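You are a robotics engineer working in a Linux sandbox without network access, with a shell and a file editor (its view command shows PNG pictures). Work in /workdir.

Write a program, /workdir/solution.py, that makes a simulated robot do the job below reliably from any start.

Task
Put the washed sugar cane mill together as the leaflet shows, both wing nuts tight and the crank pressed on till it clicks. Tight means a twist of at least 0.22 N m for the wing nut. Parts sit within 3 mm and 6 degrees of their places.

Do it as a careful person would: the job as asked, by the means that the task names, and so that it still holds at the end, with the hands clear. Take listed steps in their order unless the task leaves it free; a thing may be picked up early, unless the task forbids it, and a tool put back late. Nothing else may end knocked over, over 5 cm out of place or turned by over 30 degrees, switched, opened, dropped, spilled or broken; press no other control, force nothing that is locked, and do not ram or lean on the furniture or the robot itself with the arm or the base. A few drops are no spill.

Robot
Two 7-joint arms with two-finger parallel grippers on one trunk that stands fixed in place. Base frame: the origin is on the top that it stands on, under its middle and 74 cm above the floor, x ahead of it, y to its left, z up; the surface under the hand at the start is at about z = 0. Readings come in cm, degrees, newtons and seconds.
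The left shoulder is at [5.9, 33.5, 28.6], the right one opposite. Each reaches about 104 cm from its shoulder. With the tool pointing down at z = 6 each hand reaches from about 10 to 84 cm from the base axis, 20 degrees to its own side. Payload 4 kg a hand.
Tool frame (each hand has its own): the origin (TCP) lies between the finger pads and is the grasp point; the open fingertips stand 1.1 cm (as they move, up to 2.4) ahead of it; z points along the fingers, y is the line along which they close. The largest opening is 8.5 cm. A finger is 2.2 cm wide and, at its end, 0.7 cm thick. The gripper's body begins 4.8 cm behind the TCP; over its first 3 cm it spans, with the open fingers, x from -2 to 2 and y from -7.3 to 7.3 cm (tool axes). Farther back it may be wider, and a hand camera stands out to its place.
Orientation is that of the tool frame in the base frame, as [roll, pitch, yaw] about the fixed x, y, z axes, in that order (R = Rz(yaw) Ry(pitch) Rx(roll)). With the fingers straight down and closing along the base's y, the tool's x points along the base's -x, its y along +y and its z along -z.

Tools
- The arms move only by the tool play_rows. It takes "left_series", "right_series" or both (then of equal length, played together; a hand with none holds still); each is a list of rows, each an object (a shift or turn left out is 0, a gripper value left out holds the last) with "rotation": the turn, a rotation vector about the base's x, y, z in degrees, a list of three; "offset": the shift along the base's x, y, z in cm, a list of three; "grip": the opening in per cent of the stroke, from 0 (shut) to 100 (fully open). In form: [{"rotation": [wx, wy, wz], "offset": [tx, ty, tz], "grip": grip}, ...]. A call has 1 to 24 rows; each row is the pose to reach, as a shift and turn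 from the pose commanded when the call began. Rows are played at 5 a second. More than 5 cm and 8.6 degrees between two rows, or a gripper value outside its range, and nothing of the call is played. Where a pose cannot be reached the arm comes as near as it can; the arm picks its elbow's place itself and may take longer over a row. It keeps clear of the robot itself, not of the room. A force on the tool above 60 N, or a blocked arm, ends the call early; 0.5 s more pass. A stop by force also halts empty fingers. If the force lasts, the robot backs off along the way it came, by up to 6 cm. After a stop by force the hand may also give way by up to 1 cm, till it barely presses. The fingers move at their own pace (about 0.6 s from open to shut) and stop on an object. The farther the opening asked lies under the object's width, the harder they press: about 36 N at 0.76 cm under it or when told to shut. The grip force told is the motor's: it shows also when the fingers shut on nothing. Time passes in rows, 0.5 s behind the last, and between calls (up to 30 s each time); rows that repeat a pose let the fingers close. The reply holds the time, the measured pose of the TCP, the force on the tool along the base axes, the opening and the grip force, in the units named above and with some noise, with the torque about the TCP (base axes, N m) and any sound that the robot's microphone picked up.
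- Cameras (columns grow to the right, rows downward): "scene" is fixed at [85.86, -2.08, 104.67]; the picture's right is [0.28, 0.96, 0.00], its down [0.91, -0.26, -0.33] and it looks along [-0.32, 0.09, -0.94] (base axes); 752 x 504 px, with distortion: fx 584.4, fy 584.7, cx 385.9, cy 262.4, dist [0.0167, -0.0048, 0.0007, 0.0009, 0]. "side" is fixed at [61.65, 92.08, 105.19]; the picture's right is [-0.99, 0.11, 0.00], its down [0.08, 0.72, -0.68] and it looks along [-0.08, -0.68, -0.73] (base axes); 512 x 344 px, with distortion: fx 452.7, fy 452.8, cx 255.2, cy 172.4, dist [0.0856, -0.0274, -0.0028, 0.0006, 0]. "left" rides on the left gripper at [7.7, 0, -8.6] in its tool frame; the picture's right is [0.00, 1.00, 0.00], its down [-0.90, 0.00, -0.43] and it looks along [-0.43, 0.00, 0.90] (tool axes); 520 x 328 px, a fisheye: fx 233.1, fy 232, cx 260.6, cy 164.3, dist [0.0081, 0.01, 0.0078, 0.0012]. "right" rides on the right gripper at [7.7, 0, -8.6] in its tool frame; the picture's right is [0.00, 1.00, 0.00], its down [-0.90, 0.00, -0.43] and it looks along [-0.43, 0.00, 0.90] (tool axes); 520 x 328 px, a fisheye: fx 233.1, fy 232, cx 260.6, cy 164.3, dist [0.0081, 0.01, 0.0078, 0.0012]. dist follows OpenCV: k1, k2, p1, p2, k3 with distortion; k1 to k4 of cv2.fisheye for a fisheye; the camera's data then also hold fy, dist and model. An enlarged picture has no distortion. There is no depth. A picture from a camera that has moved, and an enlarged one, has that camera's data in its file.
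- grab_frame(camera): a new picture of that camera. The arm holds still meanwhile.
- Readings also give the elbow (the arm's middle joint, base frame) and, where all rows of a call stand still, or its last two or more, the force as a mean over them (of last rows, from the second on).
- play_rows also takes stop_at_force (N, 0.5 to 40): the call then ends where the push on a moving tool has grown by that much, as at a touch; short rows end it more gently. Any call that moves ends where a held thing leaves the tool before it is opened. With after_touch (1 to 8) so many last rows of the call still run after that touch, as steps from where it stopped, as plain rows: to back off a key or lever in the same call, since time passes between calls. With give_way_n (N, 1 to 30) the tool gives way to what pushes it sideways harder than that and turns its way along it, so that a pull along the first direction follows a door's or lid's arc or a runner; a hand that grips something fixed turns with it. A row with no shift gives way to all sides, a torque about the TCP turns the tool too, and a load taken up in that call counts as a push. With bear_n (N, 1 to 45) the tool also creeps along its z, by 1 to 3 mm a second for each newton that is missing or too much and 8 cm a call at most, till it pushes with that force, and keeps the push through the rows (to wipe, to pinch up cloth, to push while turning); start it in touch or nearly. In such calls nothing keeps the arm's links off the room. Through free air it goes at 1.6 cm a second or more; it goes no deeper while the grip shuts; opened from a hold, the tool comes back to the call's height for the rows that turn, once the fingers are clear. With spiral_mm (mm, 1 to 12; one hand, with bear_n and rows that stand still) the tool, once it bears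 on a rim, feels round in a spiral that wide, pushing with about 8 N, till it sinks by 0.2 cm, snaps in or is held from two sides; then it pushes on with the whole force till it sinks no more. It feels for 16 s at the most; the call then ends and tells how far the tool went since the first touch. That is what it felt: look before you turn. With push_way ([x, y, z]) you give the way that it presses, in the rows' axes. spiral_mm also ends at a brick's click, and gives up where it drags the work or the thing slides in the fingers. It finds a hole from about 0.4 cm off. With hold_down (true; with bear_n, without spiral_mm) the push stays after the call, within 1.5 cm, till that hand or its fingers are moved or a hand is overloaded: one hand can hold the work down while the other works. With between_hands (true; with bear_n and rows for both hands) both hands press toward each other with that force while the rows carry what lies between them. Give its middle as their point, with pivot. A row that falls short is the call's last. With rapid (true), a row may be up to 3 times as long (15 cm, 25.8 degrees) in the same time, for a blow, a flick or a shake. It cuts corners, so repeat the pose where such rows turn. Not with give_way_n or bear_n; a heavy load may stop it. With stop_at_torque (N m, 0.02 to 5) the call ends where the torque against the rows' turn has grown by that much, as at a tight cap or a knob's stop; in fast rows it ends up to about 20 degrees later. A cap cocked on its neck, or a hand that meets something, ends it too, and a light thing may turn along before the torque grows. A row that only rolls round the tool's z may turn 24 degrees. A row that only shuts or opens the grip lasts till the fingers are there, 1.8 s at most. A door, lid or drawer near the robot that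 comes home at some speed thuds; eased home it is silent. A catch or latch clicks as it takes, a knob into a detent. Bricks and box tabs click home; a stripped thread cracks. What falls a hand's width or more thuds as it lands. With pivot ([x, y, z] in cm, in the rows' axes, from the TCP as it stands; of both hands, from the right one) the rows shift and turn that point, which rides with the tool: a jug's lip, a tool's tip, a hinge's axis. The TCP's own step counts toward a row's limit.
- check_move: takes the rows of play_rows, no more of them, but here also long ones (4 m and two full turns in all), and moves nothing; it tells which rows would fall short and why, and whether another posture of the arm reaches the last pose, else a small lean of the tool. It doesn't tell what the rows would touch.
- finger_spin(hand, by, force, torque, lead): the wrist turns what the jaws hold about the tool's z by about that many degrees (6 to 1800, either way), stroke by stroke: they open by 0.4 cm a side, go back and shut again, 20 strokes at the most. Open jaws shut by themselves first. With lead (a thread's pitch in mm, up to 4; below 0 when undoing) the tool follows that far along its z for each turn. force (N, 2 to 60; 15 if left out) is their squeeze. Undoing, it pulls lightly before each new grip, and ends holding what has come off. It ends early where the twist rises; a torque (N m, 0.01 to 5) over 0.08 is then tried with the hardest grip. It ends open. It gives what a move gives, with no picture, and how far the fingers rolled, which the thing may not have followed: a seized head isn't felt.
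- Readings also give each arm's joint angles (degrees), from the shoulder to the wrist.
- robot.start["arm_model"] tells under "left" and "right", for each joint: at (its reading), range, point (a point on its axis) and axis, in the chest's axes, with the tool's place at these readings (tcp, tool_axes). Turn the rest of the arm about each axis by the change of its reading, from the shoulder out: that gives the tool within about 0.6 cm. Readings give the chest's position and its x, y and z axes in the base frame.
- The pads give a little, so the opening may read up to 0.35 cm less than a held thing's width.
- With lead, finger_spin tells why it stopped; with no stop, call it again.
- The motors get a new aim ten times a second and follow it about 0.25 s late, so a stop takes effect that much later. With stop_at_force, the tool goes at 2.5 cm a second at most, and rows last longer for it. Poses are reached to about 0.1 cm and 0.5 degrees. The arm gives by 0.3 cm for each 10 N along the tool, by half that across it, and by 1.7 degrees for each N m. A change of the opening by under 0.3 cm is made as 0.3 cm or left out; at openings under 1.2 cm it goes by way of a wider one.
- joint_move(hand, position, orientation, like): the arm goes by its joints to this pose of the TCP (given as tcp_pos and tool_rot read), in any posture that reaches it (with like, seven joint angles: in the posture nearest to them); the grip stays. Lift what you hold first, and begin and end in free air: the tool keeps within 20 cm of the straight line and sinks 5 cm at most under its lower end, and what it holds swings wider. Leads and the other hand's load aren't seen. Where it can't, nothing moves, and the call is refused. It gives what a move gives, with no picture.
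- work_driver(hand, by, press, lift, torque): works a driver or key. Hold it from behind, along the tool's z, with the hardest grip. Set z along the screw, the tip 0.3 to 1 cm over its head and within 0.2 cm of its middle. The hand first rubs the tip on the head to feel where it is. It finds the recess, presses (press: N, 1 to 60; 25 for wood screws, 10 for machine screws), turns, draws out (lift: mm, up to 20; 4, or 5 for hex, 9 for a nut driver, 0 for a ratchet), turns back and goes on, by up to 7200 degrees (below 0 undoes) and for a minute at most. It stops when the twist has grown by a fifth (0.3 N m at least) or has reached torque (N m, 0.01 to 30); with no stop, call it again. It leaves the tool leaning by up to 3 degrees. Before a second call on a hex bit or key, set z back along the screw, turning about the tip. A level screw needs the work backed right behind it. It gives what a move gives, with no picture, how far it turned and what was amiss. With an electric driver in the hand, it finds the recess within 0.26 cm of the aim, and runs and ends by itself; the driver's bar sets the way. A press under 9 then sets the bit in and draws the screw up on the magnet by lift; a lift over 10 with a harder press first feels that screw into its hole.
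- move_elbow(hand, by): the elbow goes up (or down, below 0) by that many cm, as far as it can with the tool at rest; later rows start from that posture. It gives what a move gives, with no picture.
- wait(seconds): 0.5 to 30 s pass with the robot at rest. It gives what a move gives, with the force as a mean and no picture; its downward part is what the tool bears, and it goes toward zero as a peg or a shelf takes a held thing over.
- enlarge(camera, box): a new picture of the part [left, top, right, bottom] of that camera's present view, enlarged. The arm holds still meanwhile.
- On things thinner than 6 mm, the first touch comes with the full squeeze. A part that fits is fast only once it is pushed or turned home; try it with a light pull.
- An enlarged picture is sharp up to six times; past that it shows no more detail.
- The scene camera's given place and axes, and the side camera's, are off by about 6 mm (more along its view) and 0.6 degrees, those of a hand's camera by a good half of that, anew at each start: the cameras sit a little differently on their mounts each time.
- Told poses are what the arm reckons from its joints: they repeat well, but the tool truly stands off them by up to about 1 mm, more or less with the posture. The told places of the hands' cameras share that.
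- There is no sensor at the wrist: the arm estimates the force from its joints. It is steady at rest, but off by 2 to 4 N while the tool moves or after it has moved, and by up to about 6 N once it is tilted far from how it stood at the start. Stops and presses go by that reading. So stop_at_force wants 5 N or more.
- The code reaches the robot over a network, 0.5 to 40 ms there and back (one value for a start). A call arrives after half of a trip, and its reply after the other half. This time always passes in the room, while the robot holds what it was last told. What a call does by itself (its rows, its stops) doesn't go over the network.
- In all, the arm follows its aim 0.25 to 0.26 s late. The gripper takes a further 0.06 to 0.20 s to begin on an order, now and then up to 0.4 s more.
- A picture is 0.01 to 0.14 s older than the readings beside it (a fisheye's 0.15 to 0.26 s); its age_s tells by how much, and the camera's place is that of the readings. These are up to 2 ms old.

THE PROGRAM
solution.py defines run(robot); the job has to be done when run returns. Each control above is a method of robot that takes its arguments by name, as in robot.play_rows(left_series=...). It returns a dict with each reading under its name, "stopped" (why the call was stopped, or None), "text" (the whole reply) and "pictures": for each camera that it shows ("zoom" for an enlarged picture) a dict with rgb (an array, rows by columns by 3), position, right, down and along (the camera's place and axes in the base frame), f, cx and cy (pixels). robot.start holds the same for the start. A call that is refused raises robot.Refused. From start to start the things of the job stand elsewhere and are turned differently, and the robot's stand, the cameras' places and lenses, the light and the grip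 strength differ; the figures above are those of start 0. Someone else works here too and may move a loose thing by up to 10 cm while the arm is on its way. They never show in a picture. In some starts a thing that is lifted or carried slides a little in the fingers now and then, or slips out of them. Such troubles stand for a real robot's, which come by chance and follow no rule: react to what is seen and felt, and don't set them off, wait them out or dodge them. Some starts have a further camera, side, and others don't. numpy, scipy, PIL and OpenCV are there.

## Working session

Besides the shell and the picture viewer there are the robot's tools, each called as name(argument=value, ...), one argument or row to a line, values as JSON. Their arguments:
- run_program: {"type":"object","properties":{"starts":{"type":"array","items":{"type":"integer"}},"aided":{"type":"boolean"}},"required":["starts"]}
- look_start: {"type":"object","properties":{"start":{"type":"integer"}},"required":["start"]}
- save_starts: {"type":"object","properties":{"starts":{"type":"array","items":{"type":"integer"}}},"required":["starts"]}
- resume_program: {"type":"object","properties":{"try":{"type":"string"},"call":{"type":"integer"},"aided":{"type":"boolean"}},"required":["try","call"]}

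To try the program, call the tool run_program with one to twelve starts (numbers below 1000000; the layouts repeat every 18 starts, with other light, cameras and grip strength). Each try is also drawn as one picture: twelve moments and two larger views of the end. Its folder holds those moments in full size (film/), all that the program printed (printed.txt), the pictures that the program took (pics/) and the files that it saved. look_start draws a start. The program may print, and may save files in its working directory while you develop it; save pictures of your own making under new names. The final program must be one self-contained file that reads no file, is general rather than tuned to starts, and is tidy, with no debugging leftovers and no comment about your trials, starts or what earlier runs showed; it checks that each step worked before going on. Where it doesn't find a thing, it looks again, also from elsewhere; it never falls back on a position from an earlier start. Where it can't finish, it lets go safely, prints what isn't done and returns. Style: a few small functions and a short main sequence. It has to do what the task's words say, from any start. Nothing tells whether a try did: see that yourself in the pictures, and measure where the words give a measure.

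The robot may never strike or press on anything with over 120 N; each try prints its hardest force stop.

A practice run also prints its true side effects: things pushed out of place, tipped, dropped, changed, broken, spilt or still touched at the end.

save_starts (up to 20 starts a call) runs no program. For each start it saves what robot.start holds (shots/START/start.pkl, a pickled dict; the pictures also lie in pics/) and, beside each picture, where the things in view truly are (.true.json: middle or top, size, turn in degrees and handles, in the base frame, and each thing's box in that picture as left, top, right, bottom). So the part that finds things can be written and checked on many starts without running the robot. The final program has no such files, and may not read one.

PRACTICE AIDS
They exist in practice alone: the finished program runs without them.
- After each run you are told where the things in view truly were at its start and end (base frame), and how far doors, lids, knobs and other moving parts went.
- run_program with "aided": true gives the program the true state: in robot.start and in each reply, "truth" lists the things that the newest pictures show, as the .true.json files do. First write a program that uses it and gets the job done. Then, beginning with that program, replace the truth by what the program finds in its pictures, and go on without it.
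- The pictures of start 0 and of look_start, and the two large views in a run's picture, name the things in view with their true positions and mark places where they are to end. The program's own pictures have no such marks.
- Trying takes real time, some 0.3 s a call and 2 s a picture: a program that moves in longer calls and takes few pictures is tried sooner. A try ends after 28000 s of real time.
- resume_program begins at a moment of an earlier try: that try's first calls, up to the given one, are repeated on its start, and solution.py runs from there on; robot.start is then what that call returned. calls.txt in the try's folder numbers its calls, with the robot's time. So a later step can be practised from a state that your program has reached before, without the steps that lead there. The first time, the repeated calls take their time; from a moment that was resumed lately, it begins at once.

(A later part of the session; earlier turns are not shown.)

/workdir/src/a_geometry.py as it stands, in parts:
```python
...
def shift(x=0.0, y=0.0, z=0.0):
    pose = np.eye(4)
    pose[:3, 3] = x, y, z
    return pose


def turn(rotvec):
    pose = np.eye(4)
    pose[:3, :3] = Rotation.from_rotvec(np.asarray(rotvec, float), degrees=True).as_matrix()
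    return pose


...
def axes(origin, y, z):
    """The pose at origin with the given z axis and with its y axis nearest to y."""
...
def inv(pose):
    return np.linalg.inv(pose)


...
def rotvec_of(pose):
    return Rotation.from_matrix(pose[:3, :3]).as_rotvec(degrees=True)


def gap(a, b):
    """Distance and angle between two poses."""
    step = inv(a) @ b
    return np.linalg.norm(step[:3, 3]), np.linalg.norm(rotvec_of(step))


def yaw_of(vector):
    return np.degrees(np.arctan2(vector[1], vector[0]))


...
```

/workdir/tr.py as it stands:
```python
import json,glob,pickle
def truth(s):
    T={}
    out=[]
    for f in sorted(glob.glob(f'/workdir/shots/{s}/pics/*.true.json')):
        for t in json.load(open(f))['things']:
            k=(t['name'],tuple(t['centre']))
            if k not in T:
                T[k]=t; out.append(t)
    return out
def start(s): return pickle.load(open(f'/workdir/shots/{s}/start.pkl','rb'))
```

View /workdir/start0/pics/000_scene.png

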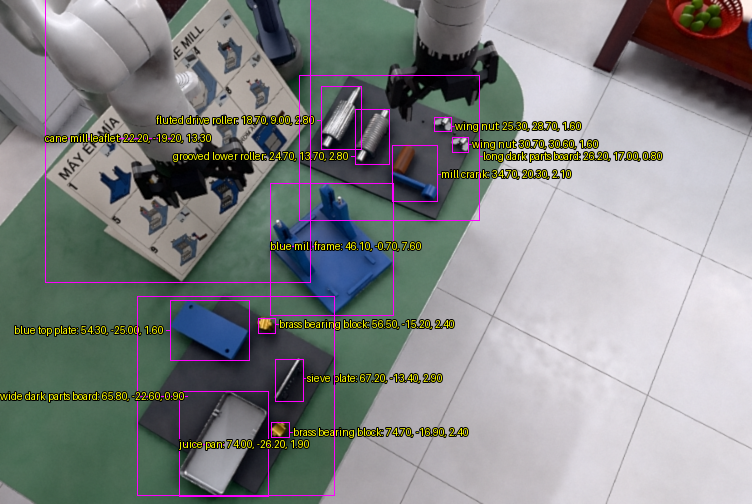

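```bash
cd /workdir && python3 -c "
from tr import *
import json
for t in truth(15): print(json.dumps(t))
print(start(15).keys())
print(start(15)['arm_model'])
"; python3 -c "
import pickle; print(pickle.load(open('/workdir/frame_fit.pkl','rb'))[0])"; ls runs/005_start4/pics runs/002_start15/pics; cat mont.py
```

```text
{"name": "blue mill frame", "centre": [49.2, -3.5, 7.6], "size": [15.0, 18.5, 15.2], "yaw": 152.0, "tilt": 0, "foot_top_z": [0.0, 15.2], "box": [85, 83, 208, 195]}
{"name": "juice pan", "centre": [73.5, -35.5, 1.8], "size": [8.2, 15.0, 2.2], "yaw": 167.0, "tilt": 5, "foot_top_z": [0.0, 3.5], "box": [55, 205, 102, 244]}
{"name": "sieve plate", "centre": [67.2, -13.4, 2.9], "size": [7.4, 0.3, 4.2], "yaw": 135.0, "tilt": 0, "foot_top_z": [0.8, 5.0], "box": [118, 200, 141, 231]}
{"name": "grooved lower roller", "centre": [25.3, 16.5, 2.8], "size": [4.0, 4.0, 12.6], "yaw": -139.0, "tilt": 90, "foot_top_z": [0.8, 4.8], "box": [216, -19, 282, 36]}
{"name": "fluted drive roller", "centre": [18.8, 12.5, 2.8], "size": [4.0, 4.0, 15.4], "yaw": -138.0, "tilt": 90, "foot_top_z": [0.8, 4.8], "box": [186, -58, 261, 8]}
{"name": "brass bearing block", "centre": [67.0, -18.2, 2.4], "size": [1.8, 2.4, 3.2], "yaw": 29.0, "tilt": 0, "foot_top_z": [0.8, 4.0], "box": [108, 203, 122, 220]}
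{"name": "brass bearing block", "centre": [62.7, -12.8, 2.4], "size": [1.8, 2.4, 3.2], "yaw": -156.0, "tilt": 0, "foot_top_z": [0.8, 4.0], "box": [119, 190, 134, 207]}
{"name": "blue top plate", "centre": [56.6, -24.0, 2.0], "size": [13.2, 5.6, 2.3], "yaw": 135.0, "tilt": 0, "foot_top_z": [0.8, 3.1], "box": [68, 149, 100, 200]}
{"name": "wing nut", "centre": [27.0, 30.8, 1.6], "size": [3.6, 1.6, 2.2], "yaw": 46.0, "tilt": 90, "foot_top_z": [0.8, 2.4], "box": [320, 13, 341, 33]}
{"name": "wing nut", "centre": [20.1, 39.8, 0.8], "size": [3.6, 1.6, 2.2], "yaw": 58.0, "tilt": 90, "foot_top_z": [0.0, 1.6], "box": [365, -15, 386, 5]}
{"name": "mill crank", "centre": [36.0, 21.8, 2.1], "size": [10.1, 2.6, 8.6], "yaw": -138.0, "tilt": 90, "foot_top_z": [0.8, 3.4], "box": [248, 33, 290, 106]}
{"name": "long dark parts board", "centre": [27.2, 19.5, 0.8], "size": [23.0, 30.0, 1.6], "yaw": 132.0, "tilt": 0, "foot_top_z": [0.0, 1.6], "box": [148, -67, 375, 126]}
{"name": "cane mill leaflet", "centre": [30.2, -28.8, 13.3], "size": [42.0, 19.3, 26.5], "yaw": 130.0, "tilt": 0, "foot_top_z": [0.0, 26.5], "box": [-16, -84, 161, 155]}
dict_keys(['stopped', 'text', 'time_s', 'left_tcp_pos', 'left_tool_rot', 'left_wrist_force', 'left_wrist_torque', 'left_gripper_width', 'left_gripper_force', 'left_joint angles', 'left_elbow', 'right_tcp_pos', 'right_tool_rot', 'right_wrist_force', 'right_wrist_torque', 'right_gripper_width', 'right_gripper_force', 'right_joint angles', 'right_elbow', 'chest position', 'chest axes', 'pictures', 'arm_model'])
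{'left': {'at': [0.86, 12.75, -27.09, 85.54, 5.89, 83.25, 151.92], 'range': [[-175.0, 175.0], [-126.0, 126.0], [-175.0, 175.0], [2.0, 145.0], [-175.0, 175.0], [-117.0, 117.0], [-175.0, 175.0]], 'point': [[6.0, 33.0, -12.83], [6.01, 33.54, 0.0], [10.66, 34.11, 20.52], [15.01, 33.47, 41.11], [32.97, 23.17, 38.67], [42.25, 18.21, 37.4], [42.21, 18.23, 20.66]], 'axis': [[0.0, 0.0, -1.0], [0.0151, 0.9999, 0.0], [0.2206, -0.0033, 0.9754], [0.4575, 0.8835, -0.1005], [0.876, -0.4672, -0.1199], [0.4707, 0.8823, 0.0014], [-0.0016, 0.0024, -1.0]], 'slides': [False, False, False, False, False, False, False], 'tcp': [42.19, 18.26, 6.45], 'tool_axes': [[-1.0, 0.0001, 0.0016], [0.0001, 1.0, 0.0024], [-0.0016, 0.0024, -1.0]]}, 'right': {'at': [-29.83, 24.11, 13.45, 82.72, -5.69, 73.78, -136.31], 'range': [[-175.0, 175.0], [-126.0, 126.0], [-175.0, 175.0], [2.0, 145.0], [-175.0, 175.0], [-117.0, 117.0], [-175.0, 175.0]], 'point': [[6.0, -33.0, -12.83], [5.73, -33.47, 0.0], [12.87, -38.29, 19.21], [20.75, -42.1, 38.35], [35.65, -55.47, 32.48], [43.01, -62.49, 29.53], [43.04, -62.48, 12.78]], 'axis': [[0.0, 0.0, 1.0], [0.4974, 0.8675, 0.0], [-0.3544, 0.2032, -0.9127], [0.6679, 0.7382, -0.095], [-0.6941, 0.6639, 0.2785], [0.6913, 0.7226, 0.0002], [-0.0008, 0.0004, 1.0]], 'slides': [False, False, False, False, False, False, False], 'tcp': [43.05, -62.49, -1.42], 'tool_axes': [[-1.0, 0.0006, -0.0008], [0.0006, 1.0, -0.0004], [0.0008, -0.0004, -1.0]]}}
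{'bx': np.float64(7.5727631796280335), 'by': np.float64(9.324709009407371), 'bz': np.float64(1.3067080354958214), 'bb': np.float64(0.2322387534958971), 'xi': np.float64(4.343513405489975), 'xo': np.float64(6.134478656288475), 'uy': np.float64(3.785775651921706), 'uw': np.float64(2.8090531347708962), 'uz': np.float64(13.062202371708695), 'ub': np.float64(0.14248007325532733), 'sw': np.float64(0.8460321519996914), 'gw': np.float64(1.2097972890322266), 'gx': np.float64(0.33210710369730423), 'sz': np.float64(6.401822870923952), 'kz': np.float64(5.33691719622234), 'fw': np.float64(4.623162012085225), 'fx': np.float64(6.039151009002019), 'sx': np.float64(5.235973023482578), 'sy': np.float64(1.9167068506349008), 'sr': np.float64(0.2992328593004944), 'st': np.float64(15.267823985915403), 'ry': np.float64(8.38763368385903), 'rw': np.float64(0.24165018800871396), 'rl': np.float64(2.932236388236979), 'rz': np.float64(2.065721346875217), 'qx': np.float64(4.678569515480701), 'qy': np.float64(-5.99595018299205), 'ql': np.float64(1.2221239930684196), 'b0': np.float64(0.3044470739757195)}
runs/002_start15/pics:
000_left.json
000_left.png
000_right.json
000_right.png
000_scene.json
000_scene.png
000_side.json
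000_side.png
001_zoom.json
001_zoom.png
002_zoom.json
002_zoom.png
003_zoom.json
003_zoom.png
004_zoom.json
004_zoom.png
005_zoom.json
005_zoom.png
006_zoom.json
006_zoom.png
007_zoom.json
007_zoom.png
008_zoom.json
008_zoom.png
009_zoom.json
009_zoom.png
010_zoom.json
010_zoom.png
011_zoom.json
011_zoom.png
012_zoom.json
012_zoom.png
013_zoom.json
013_zoom.png
014_zoom.json
014_zoom.png
015_zoom.json
015_zoom.png
016_zoom.json
016_zoom.png
017_zoom.json
017_zoom.png

runs/005_start4/pics:
000_left.json
000_left.png
000_right.json
000_right.png
000_scene.json
000_scene.png
000_side.json
000_side.png
006_zoom.json
006_zoom.png
012_zoom.json
012_zoom.png
018_zoom.json
018_zoom.png
024_zoom.json
024_zoom.png
030_zoom.json
030_zoom.png
036_zoom.json
036_zoom.png
042_zoom.json
042_zoom.png
047_zoom.json
047_zoom.png
052_zoom.json
052_zoom.png
058_zoom.json
058_zoom.png
063_zoom.json
063_zoom.png
068_zoom.json
068_zoom.png
073_zoom.json
073_zoom.png
077_zoom.json
077_zoom.png
082_zoom.json
082_zoom.png
087_zoom.json
087_zoom.png
093_zoom.json
093_zoom.png
098_zoom.json
098_zoom.png
103_zoom.json
103_zoom.png
108_zoom.json
108_zoom.png
113_zoom.json
113_zoom.png
117_zoom.json
117_zoom.png
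122_zoom.json
122_zoom.png
import sys
from PIL import Image, ImageDraw
def mont(files,out,cols=2,scale=1.0,label=True):
    ims=[Image.open(f).convert('RGB') if isinstance(f,str) else Image.fromarray(f) for f in files]
    ims=[i.resize((int(i.width*scale),int(i.height*scale)),Image.LANCZOS) if scale!=1 else i for i in ims]
    w=max(i.width for i in ims);h=max(i.height for i in ims)
    W=Image.new('RGB',(w*cols,h*((len(ims)+cols-1)//cols)))
    for k,i in enumerate(ims):
        W.paste(i,((k%cols)*w,(k//cols)*h))
        if label and isinstance(files[k],str): ImageDraw.Draw(W).text(((k%cols)*w+3,(k//cols)*h+3),'/'.join(files[k].split('/')[-3:]).replace('/pics','').replace('.png',''),fill=(255,255,0))
    W.save(out)
if __name__=='__main__':
    mont(sys.argv[4:],sys.argv[1],int(sys.argv[2]),float(sys.argv[3]))
```

```bash
cd /workdir && python3 mont.py /tmp/a.png 6 0.6 runs/005_start4/pics/*zoom.png; python3 mont.py /tmp/b.png 4 0.55 runs/002_start15/pics/*zoom.png; ls runs/003_start4/pics runs/004_start4/pics runs/006_start4/pics runs/007_start4/pics | grep zoom.png | tr '\n' ' '
```

```text
011_zoom.png 004_zoom.png 005_zoom.png 008_zoom.png 009_zoom.png 013_zoom.png 014_zoom.png 019_zoom.png 020_zoom.png 025_zoom.png 031_zoom.png 036_zoom.png 042_zoom.png 047_zoom.png 048_zoom.png 053_zoom.png 054_zoom.png 059_zoom.png 064_zoom.png 070_zoom.png 006_zoom.png 008_zoom.png 010_zoom.png 014_zoom.png 015_zoom.png 018_zoom.png 019_zoom.png 023_zoom.png 024_zoom.png 027_zoom.png 028_zoom.png 031_zoom.png 034_zoom.png 035_zoom.png 
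```

View /tmp/a.png

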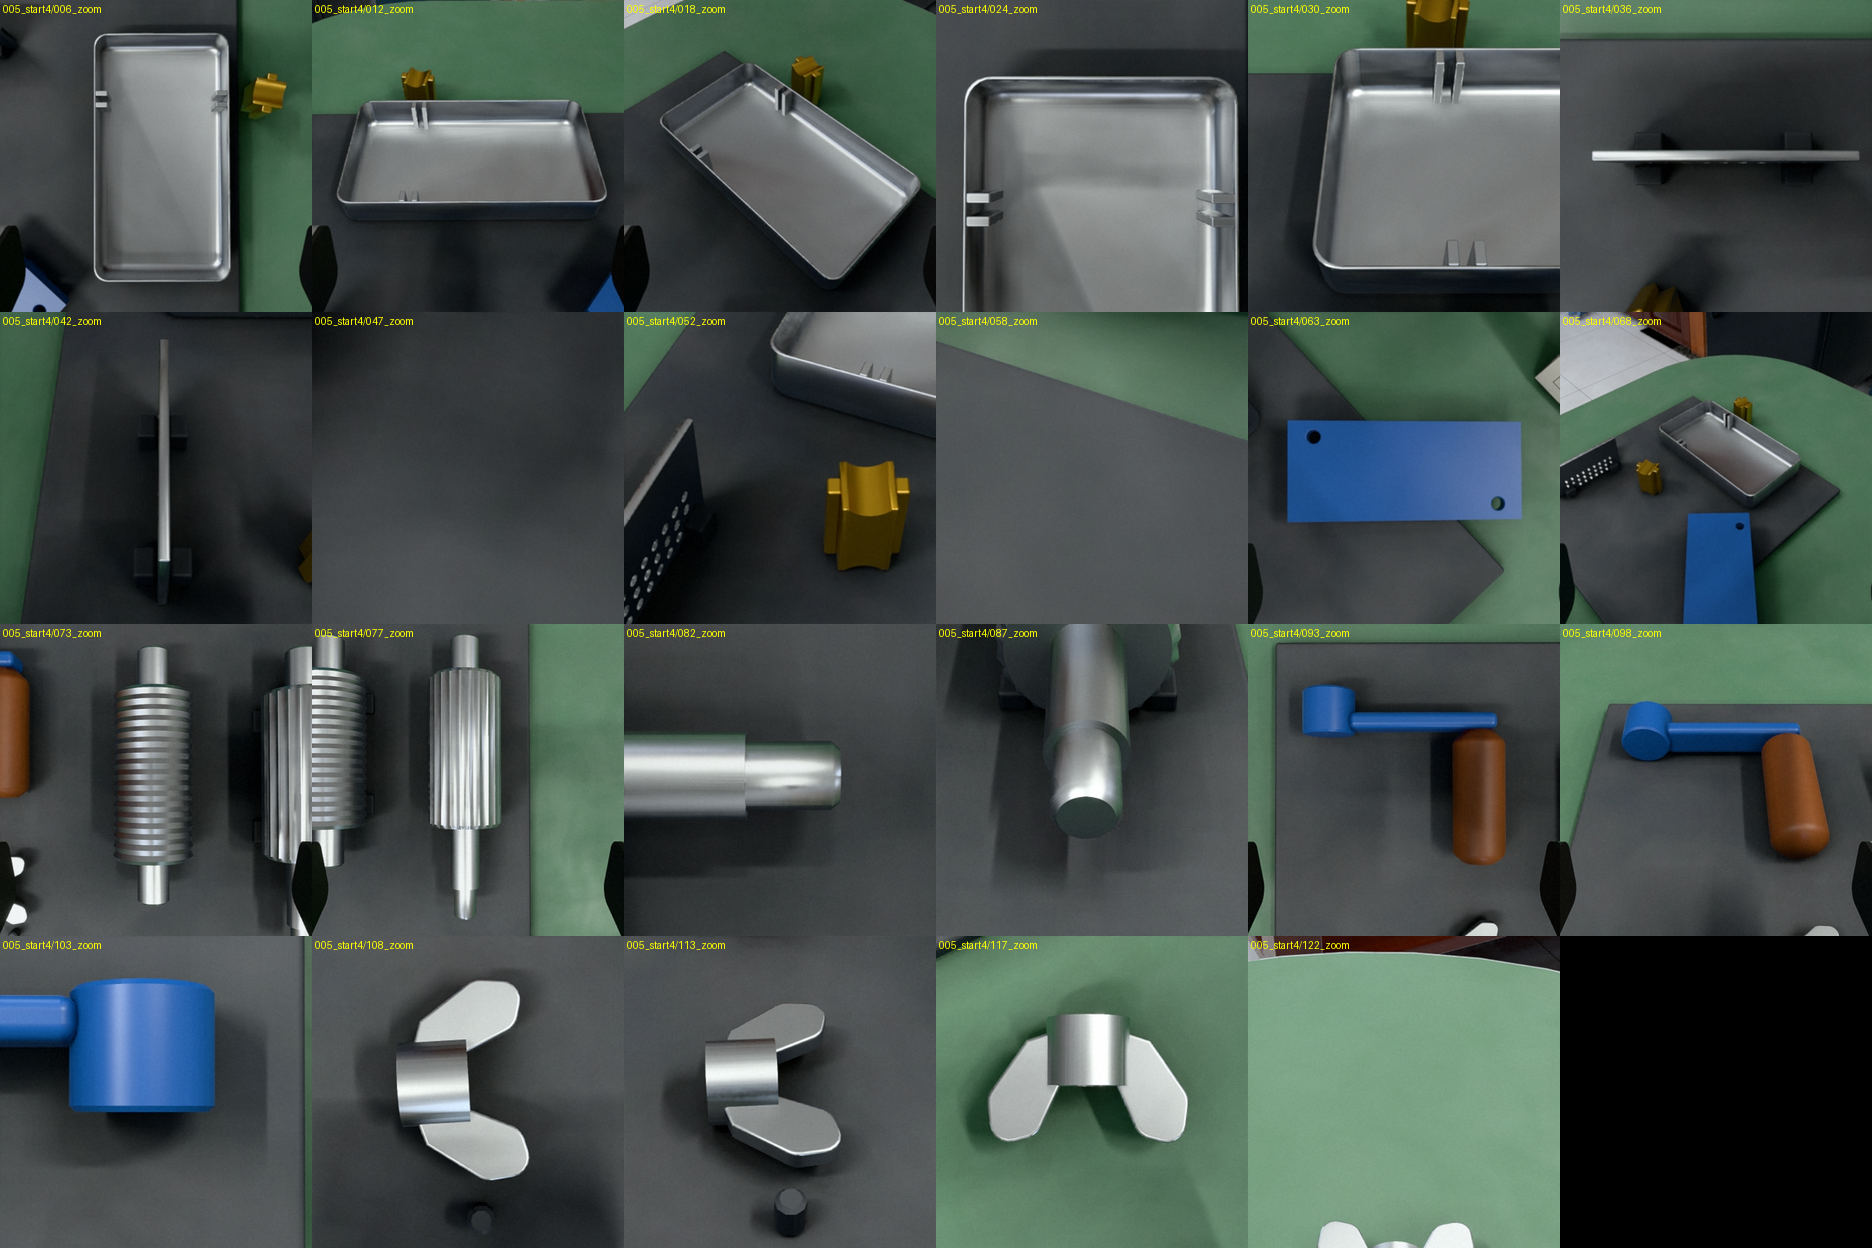

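View /tmp/b.png

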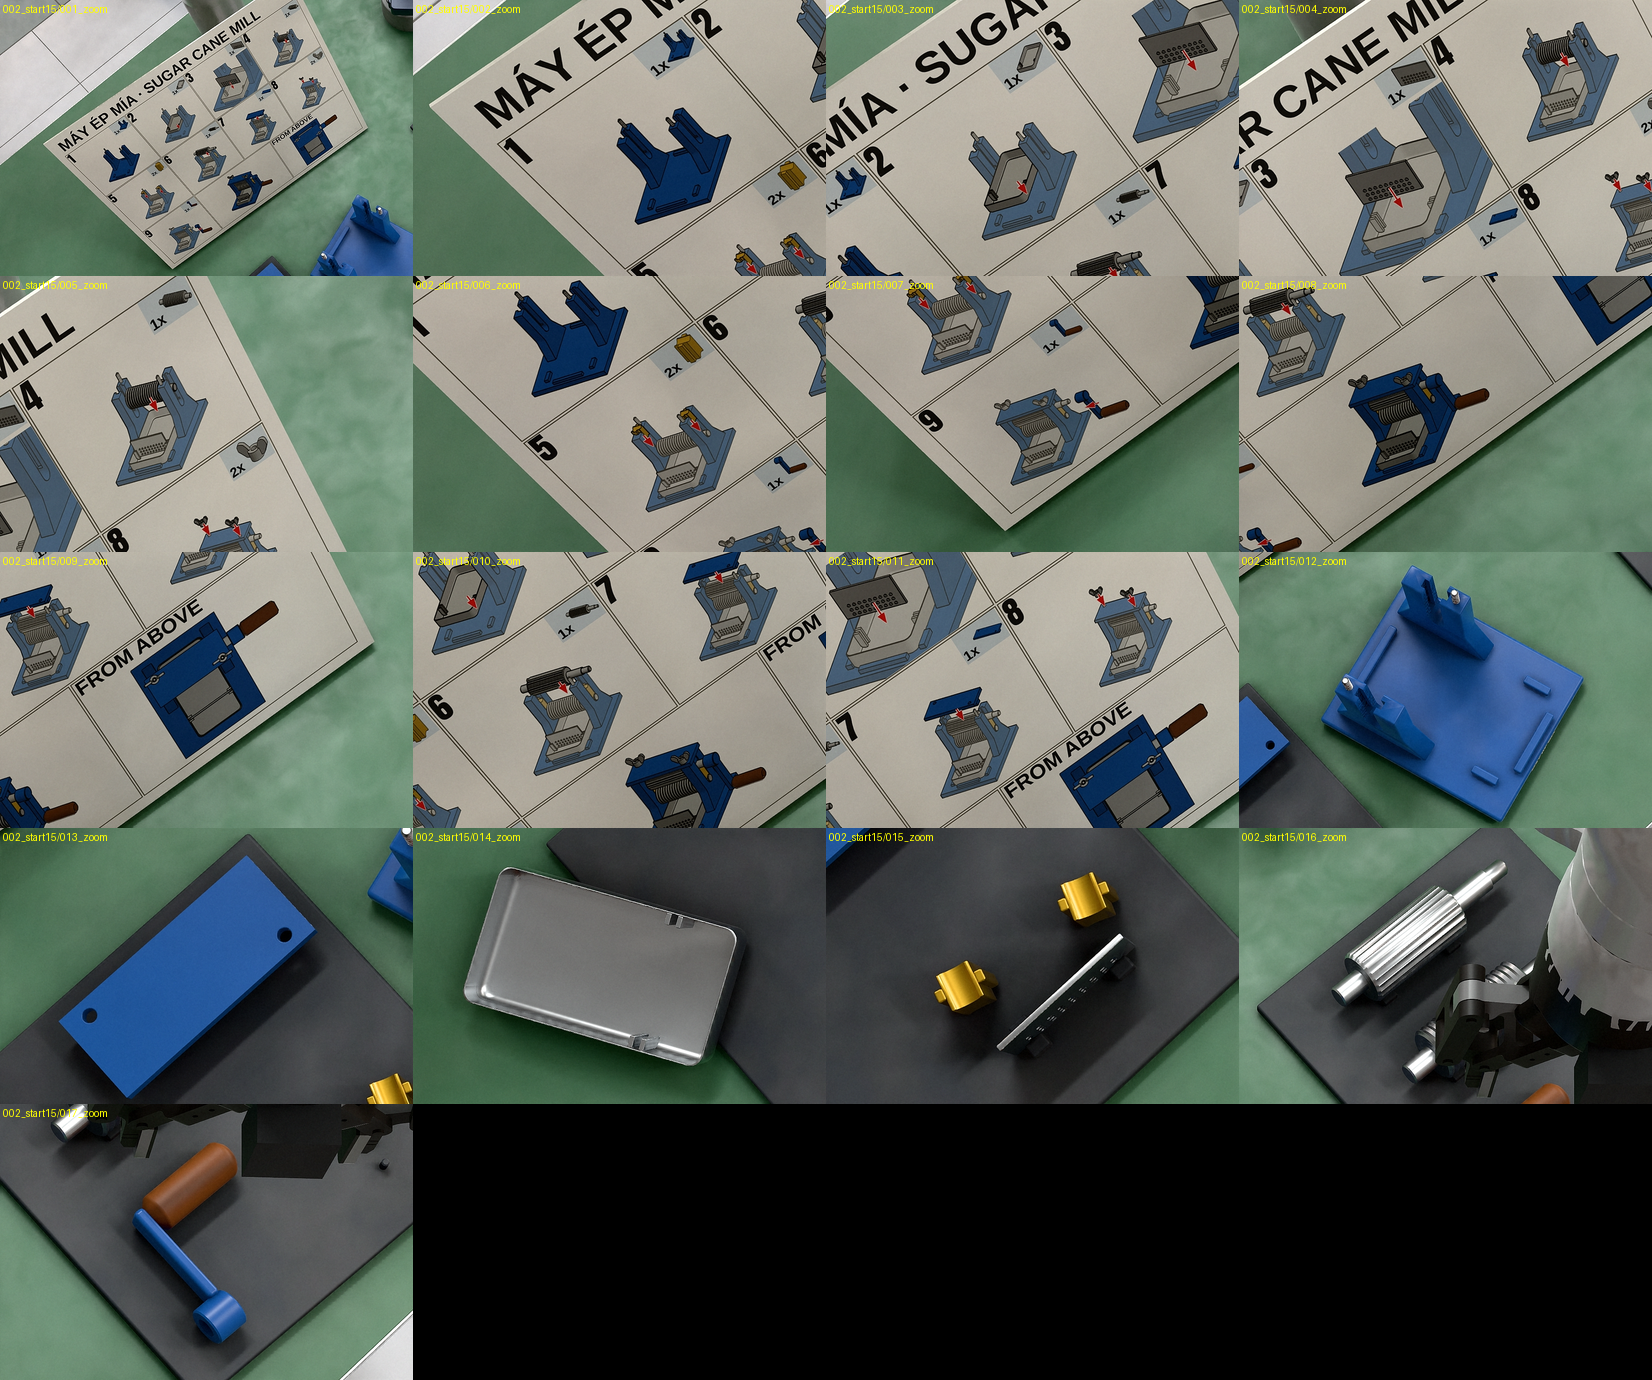

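```bash
cd /workdir && cat > src/d_arm.py <<'EOF'
# ---------------------------------------------------------------- one arm and its camera

LOWEST = np.array([-150, -35, 22, -150, 14, -163])
HIGHEST = np.array([150, 100, 140, 150, 112, 163])


class Arm:
    """An arm with its elbow up. A posture is its six angles other than the upper arm's twist."""

    def __init__(self, robot, side, readings):
        self.robot, self.side, self.readings = robot, side, readings
        self.outward = 1 if side == 'left' else -1
        model = robot.start['arm_model'][side]
        joints = np.array([*model['point'], model['tcp']]) + robot.start['chest position']
        links = np.diff(joints[1::2], axis=0)
        self.shoulder = np.r_[joints[0, :2], joints[1, 2]]
        self.lengths = np.linalg.norm(links, axis=1)
        twists = np.sign((np.array(model['axis'])[::2] * [Z, *links]).sum(1))
        self.signs = np.array([twists[0], 1, 1, twists[2], 1, twists[3]])
        self.held = None

    def reading(self, name):
        return np.array(self.readings[f'{self.side}_{name}'], float)

    @property
    def pose(self):
        pose = shift(*self.reading('tcp_pos'))
        pose[:3, :3] = Rotation.from_euler('xyz', self.reading('tool_rot'), degrees=True).as_matrix()
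        return pose

    @property
    def width(self):
        return float(self.reading('gripper_width'))

    def posture(self, pose):
        """The posture that puts the tool at this pose."""
        upper, fore, hand = self.lengths
        reach = pose[:3, 3] - hand * pose[:3, 2] - self.shoulder
        bend = np.arccos(np.clip((reach @ reach - upper ** 2 - fore ** 2) / (2 * upper * fore), -1, 1))
        lift = np.arctan2(np.hypot(*reach[:2]), reach[2]) - np.arctan2(fore * np.sin(bend), upper + fore * np.cos(bend))
        swing = np.arctan2(reach[1], reach[0])
        wrist = Rotation.from_euler('ZY', [swing, lift + bend]).as_matrix().T @ pose[:3, :3]
        return np.degrees([swing, lift, bend, np.arctan2(wrist[1, 2], wrist[0, 2]),
                           np.arccos(np.clip(wrist[2, 2], -1, 1)), np.arctan2(-wrist[2, 1], wrist[2, 0])])

    def tool_at(self, posture):
        swing, lift, bend, twist, tilt, roll = posture
        upper, fore, hand = self.lengths
        return (shift(*self.shoulder) @ turn(Z * swing) @ turn(Y * lift) @ shift(z=upper) @ turn(Y * bend)
                @ shift(z=fore) @ turn(Z * twist) @ turn(Y * tilt) @ turn(Z * (roll + 180)) @ shift(z=hand))

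    def slack(self, pose):
        """By how many degrees the joints stay inside their ranges at this pose."""
        posture = self.posture(pose)
        return min((posture - LOWEST).min(), (HIGHEST - posture).min())

    def call(self, control, **arguments):
        reply = getattr(self.robot, control)(**arguments)
        self.readings.update(reply)
        return reply

    def play(self, poses, width=None, **options):
        """Takes the tool through the poses, one a row. Returns why it was stopped, or None."""
        grip = {} if width is None else {'grip': float(np.clip(width / 0.085, 0, 100))}
        while len(poses):
            start, rows = self.pose, []
            for pose in poses[:24]:
                rotation = rotvec_of(pose @ inv(start))
                if rows and np.linalg.norm(rotation) > 165:
                    break
                rows.append({'offset': (pose - start)[:3, 3].tolist(), 'rotation': rotation.tolist(), **grip})
            stopped = self.call('play_rows', **{f'{self.side}_series': rows}, **options)['stopped']
            if stopped:
                return stopped
            poses = poses[len(rows):]
        return None

    def slide(self, goal, step=3.0, **options):
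        """Takes the tool straight to the goal."""
        return self.play(between(self.pose, goal, step, 6.0), **options)

    def set_width(self, width):
        self.play([self.pose], width)

    def swing_to(self, goal):
        """Goes to the goal by the joints, with the elbow straight up."""
        like = np.insert(self.posture(goal) * self.signs, 2, 0.0)
        angles = Rotation.from_matrix(goal[:3, :3]).as_euler('xyz', degrees=True)
        self.call('joint_move', hand=self.side, position=goal[:3, 3].tolist(), orientation=angles.tolist(),
                  like=like.tolist())
EOF
python3 - <<'EOF'
s=open('/workdir/src/a_geometry.py').read()
s=s.replace('''def yaw_of(vector):''','''def between(a, b, step, angle):
    """Poses on the straight way from a to b, at most step and angle apart; b is the last."""
    length, rotation = gap(a, b)[0], rotvec_of(b @ inv(a))
    count = int(max(length / step, np.linalg.norm(rotation) / angle)) + 1
    poses = np.array([turn(rotation * k / count) @ a for k in range(1, count + 1)])
    poses[:, :3, 3] = np.linspace(a[:3, 3], b[:3, 3], count + 1)[1:]
    return list(poses)


def yaw_of(vector):''')
open('/workdir/src/a_geometry.py','w').write(s)
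EOF
cat > /tmp/main.py <<'EOF'
import pickle,time
def joint_path(arm,goal,step=4.5,ang=8):
    a,b=arm.posture(arm.pose),arm.posture(goal)
    for n in range(1,200):
        P=[arm.tool_at(a+(b-a)*k/n) for k in range(n+1)]
        G=np.array([gap(p,q) for p,q in zip(P,P[1:])])
        if G[:,0].max()<step and G[:,1].max()<ang: return P[1:]
def run(robot):
    rd=dict(robot.start); arms=[Arm(robot,s,rd) for s in('left','right')]; log=[]
    t0=time.time()
    def tell(a,tag): print(tag,a.side,rd['time_s'],a.reading('joint angles'),(a.posture(a.pose)*a.signs).round(),a.pose[:3,3],rd['stopped'])
    for a in arms:
        tell(a,'start')
        p=a.pose; p[2,3]=max(p[2,3],40); a.slide(p,4.5); tell(a,'up')
        a.swing_to(axes((22,a.outward*62,38),[-a.outward*.87,.5,0] if 0 else np.cross(-Z,[.5,a.outward*.87,0]),-Z)); tell(a,'park')
    def zoom(cam,box):
        r=robot.enlarge(camera=cam,box=box); log.append(dict(r['pictures']['zoom'],cam=cam,box=box,truth=r.get('truth')))
    r=robot.grab_frame(camera='scene'); log.append(dict(r['pictures']['scene'],cam='scene',truth=r.get('truth')))
    H,W=r['pictures']['scene']['rgb'].shape[:2]
    for i in range(3):
        for j in range(3):
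            zoom('scene',[max(0,i*W/3-4),max(0,j*H/3-3),min(W,(i+1)*W/3+4),min(H,(j+1)*H/3+3)])
    for a in arms:
        park=a.pose
        for g in (axes((45,a.outward*30,40),-Y,-Z)@turn(Y*25),axes((60,a.outward*10,40),X*a.outward,-Z)@turn(Y*30)):
            print('slack',a.slack(g))
            a.play(joint_path(a,g)); tell(a,'look')
            zoom(a.side,[100,4,420,324])
        a.play(joint_path(a,park,13,22),rapid=True); tell(a,'back')
    pickle.dump(log,open('log.pkl','wb')); print('real',time.time()-t0)
EOF
cat src/a_geometry.py src/d_arm.py /tmp/main.py > solution.py
```

```text
(no output)
```

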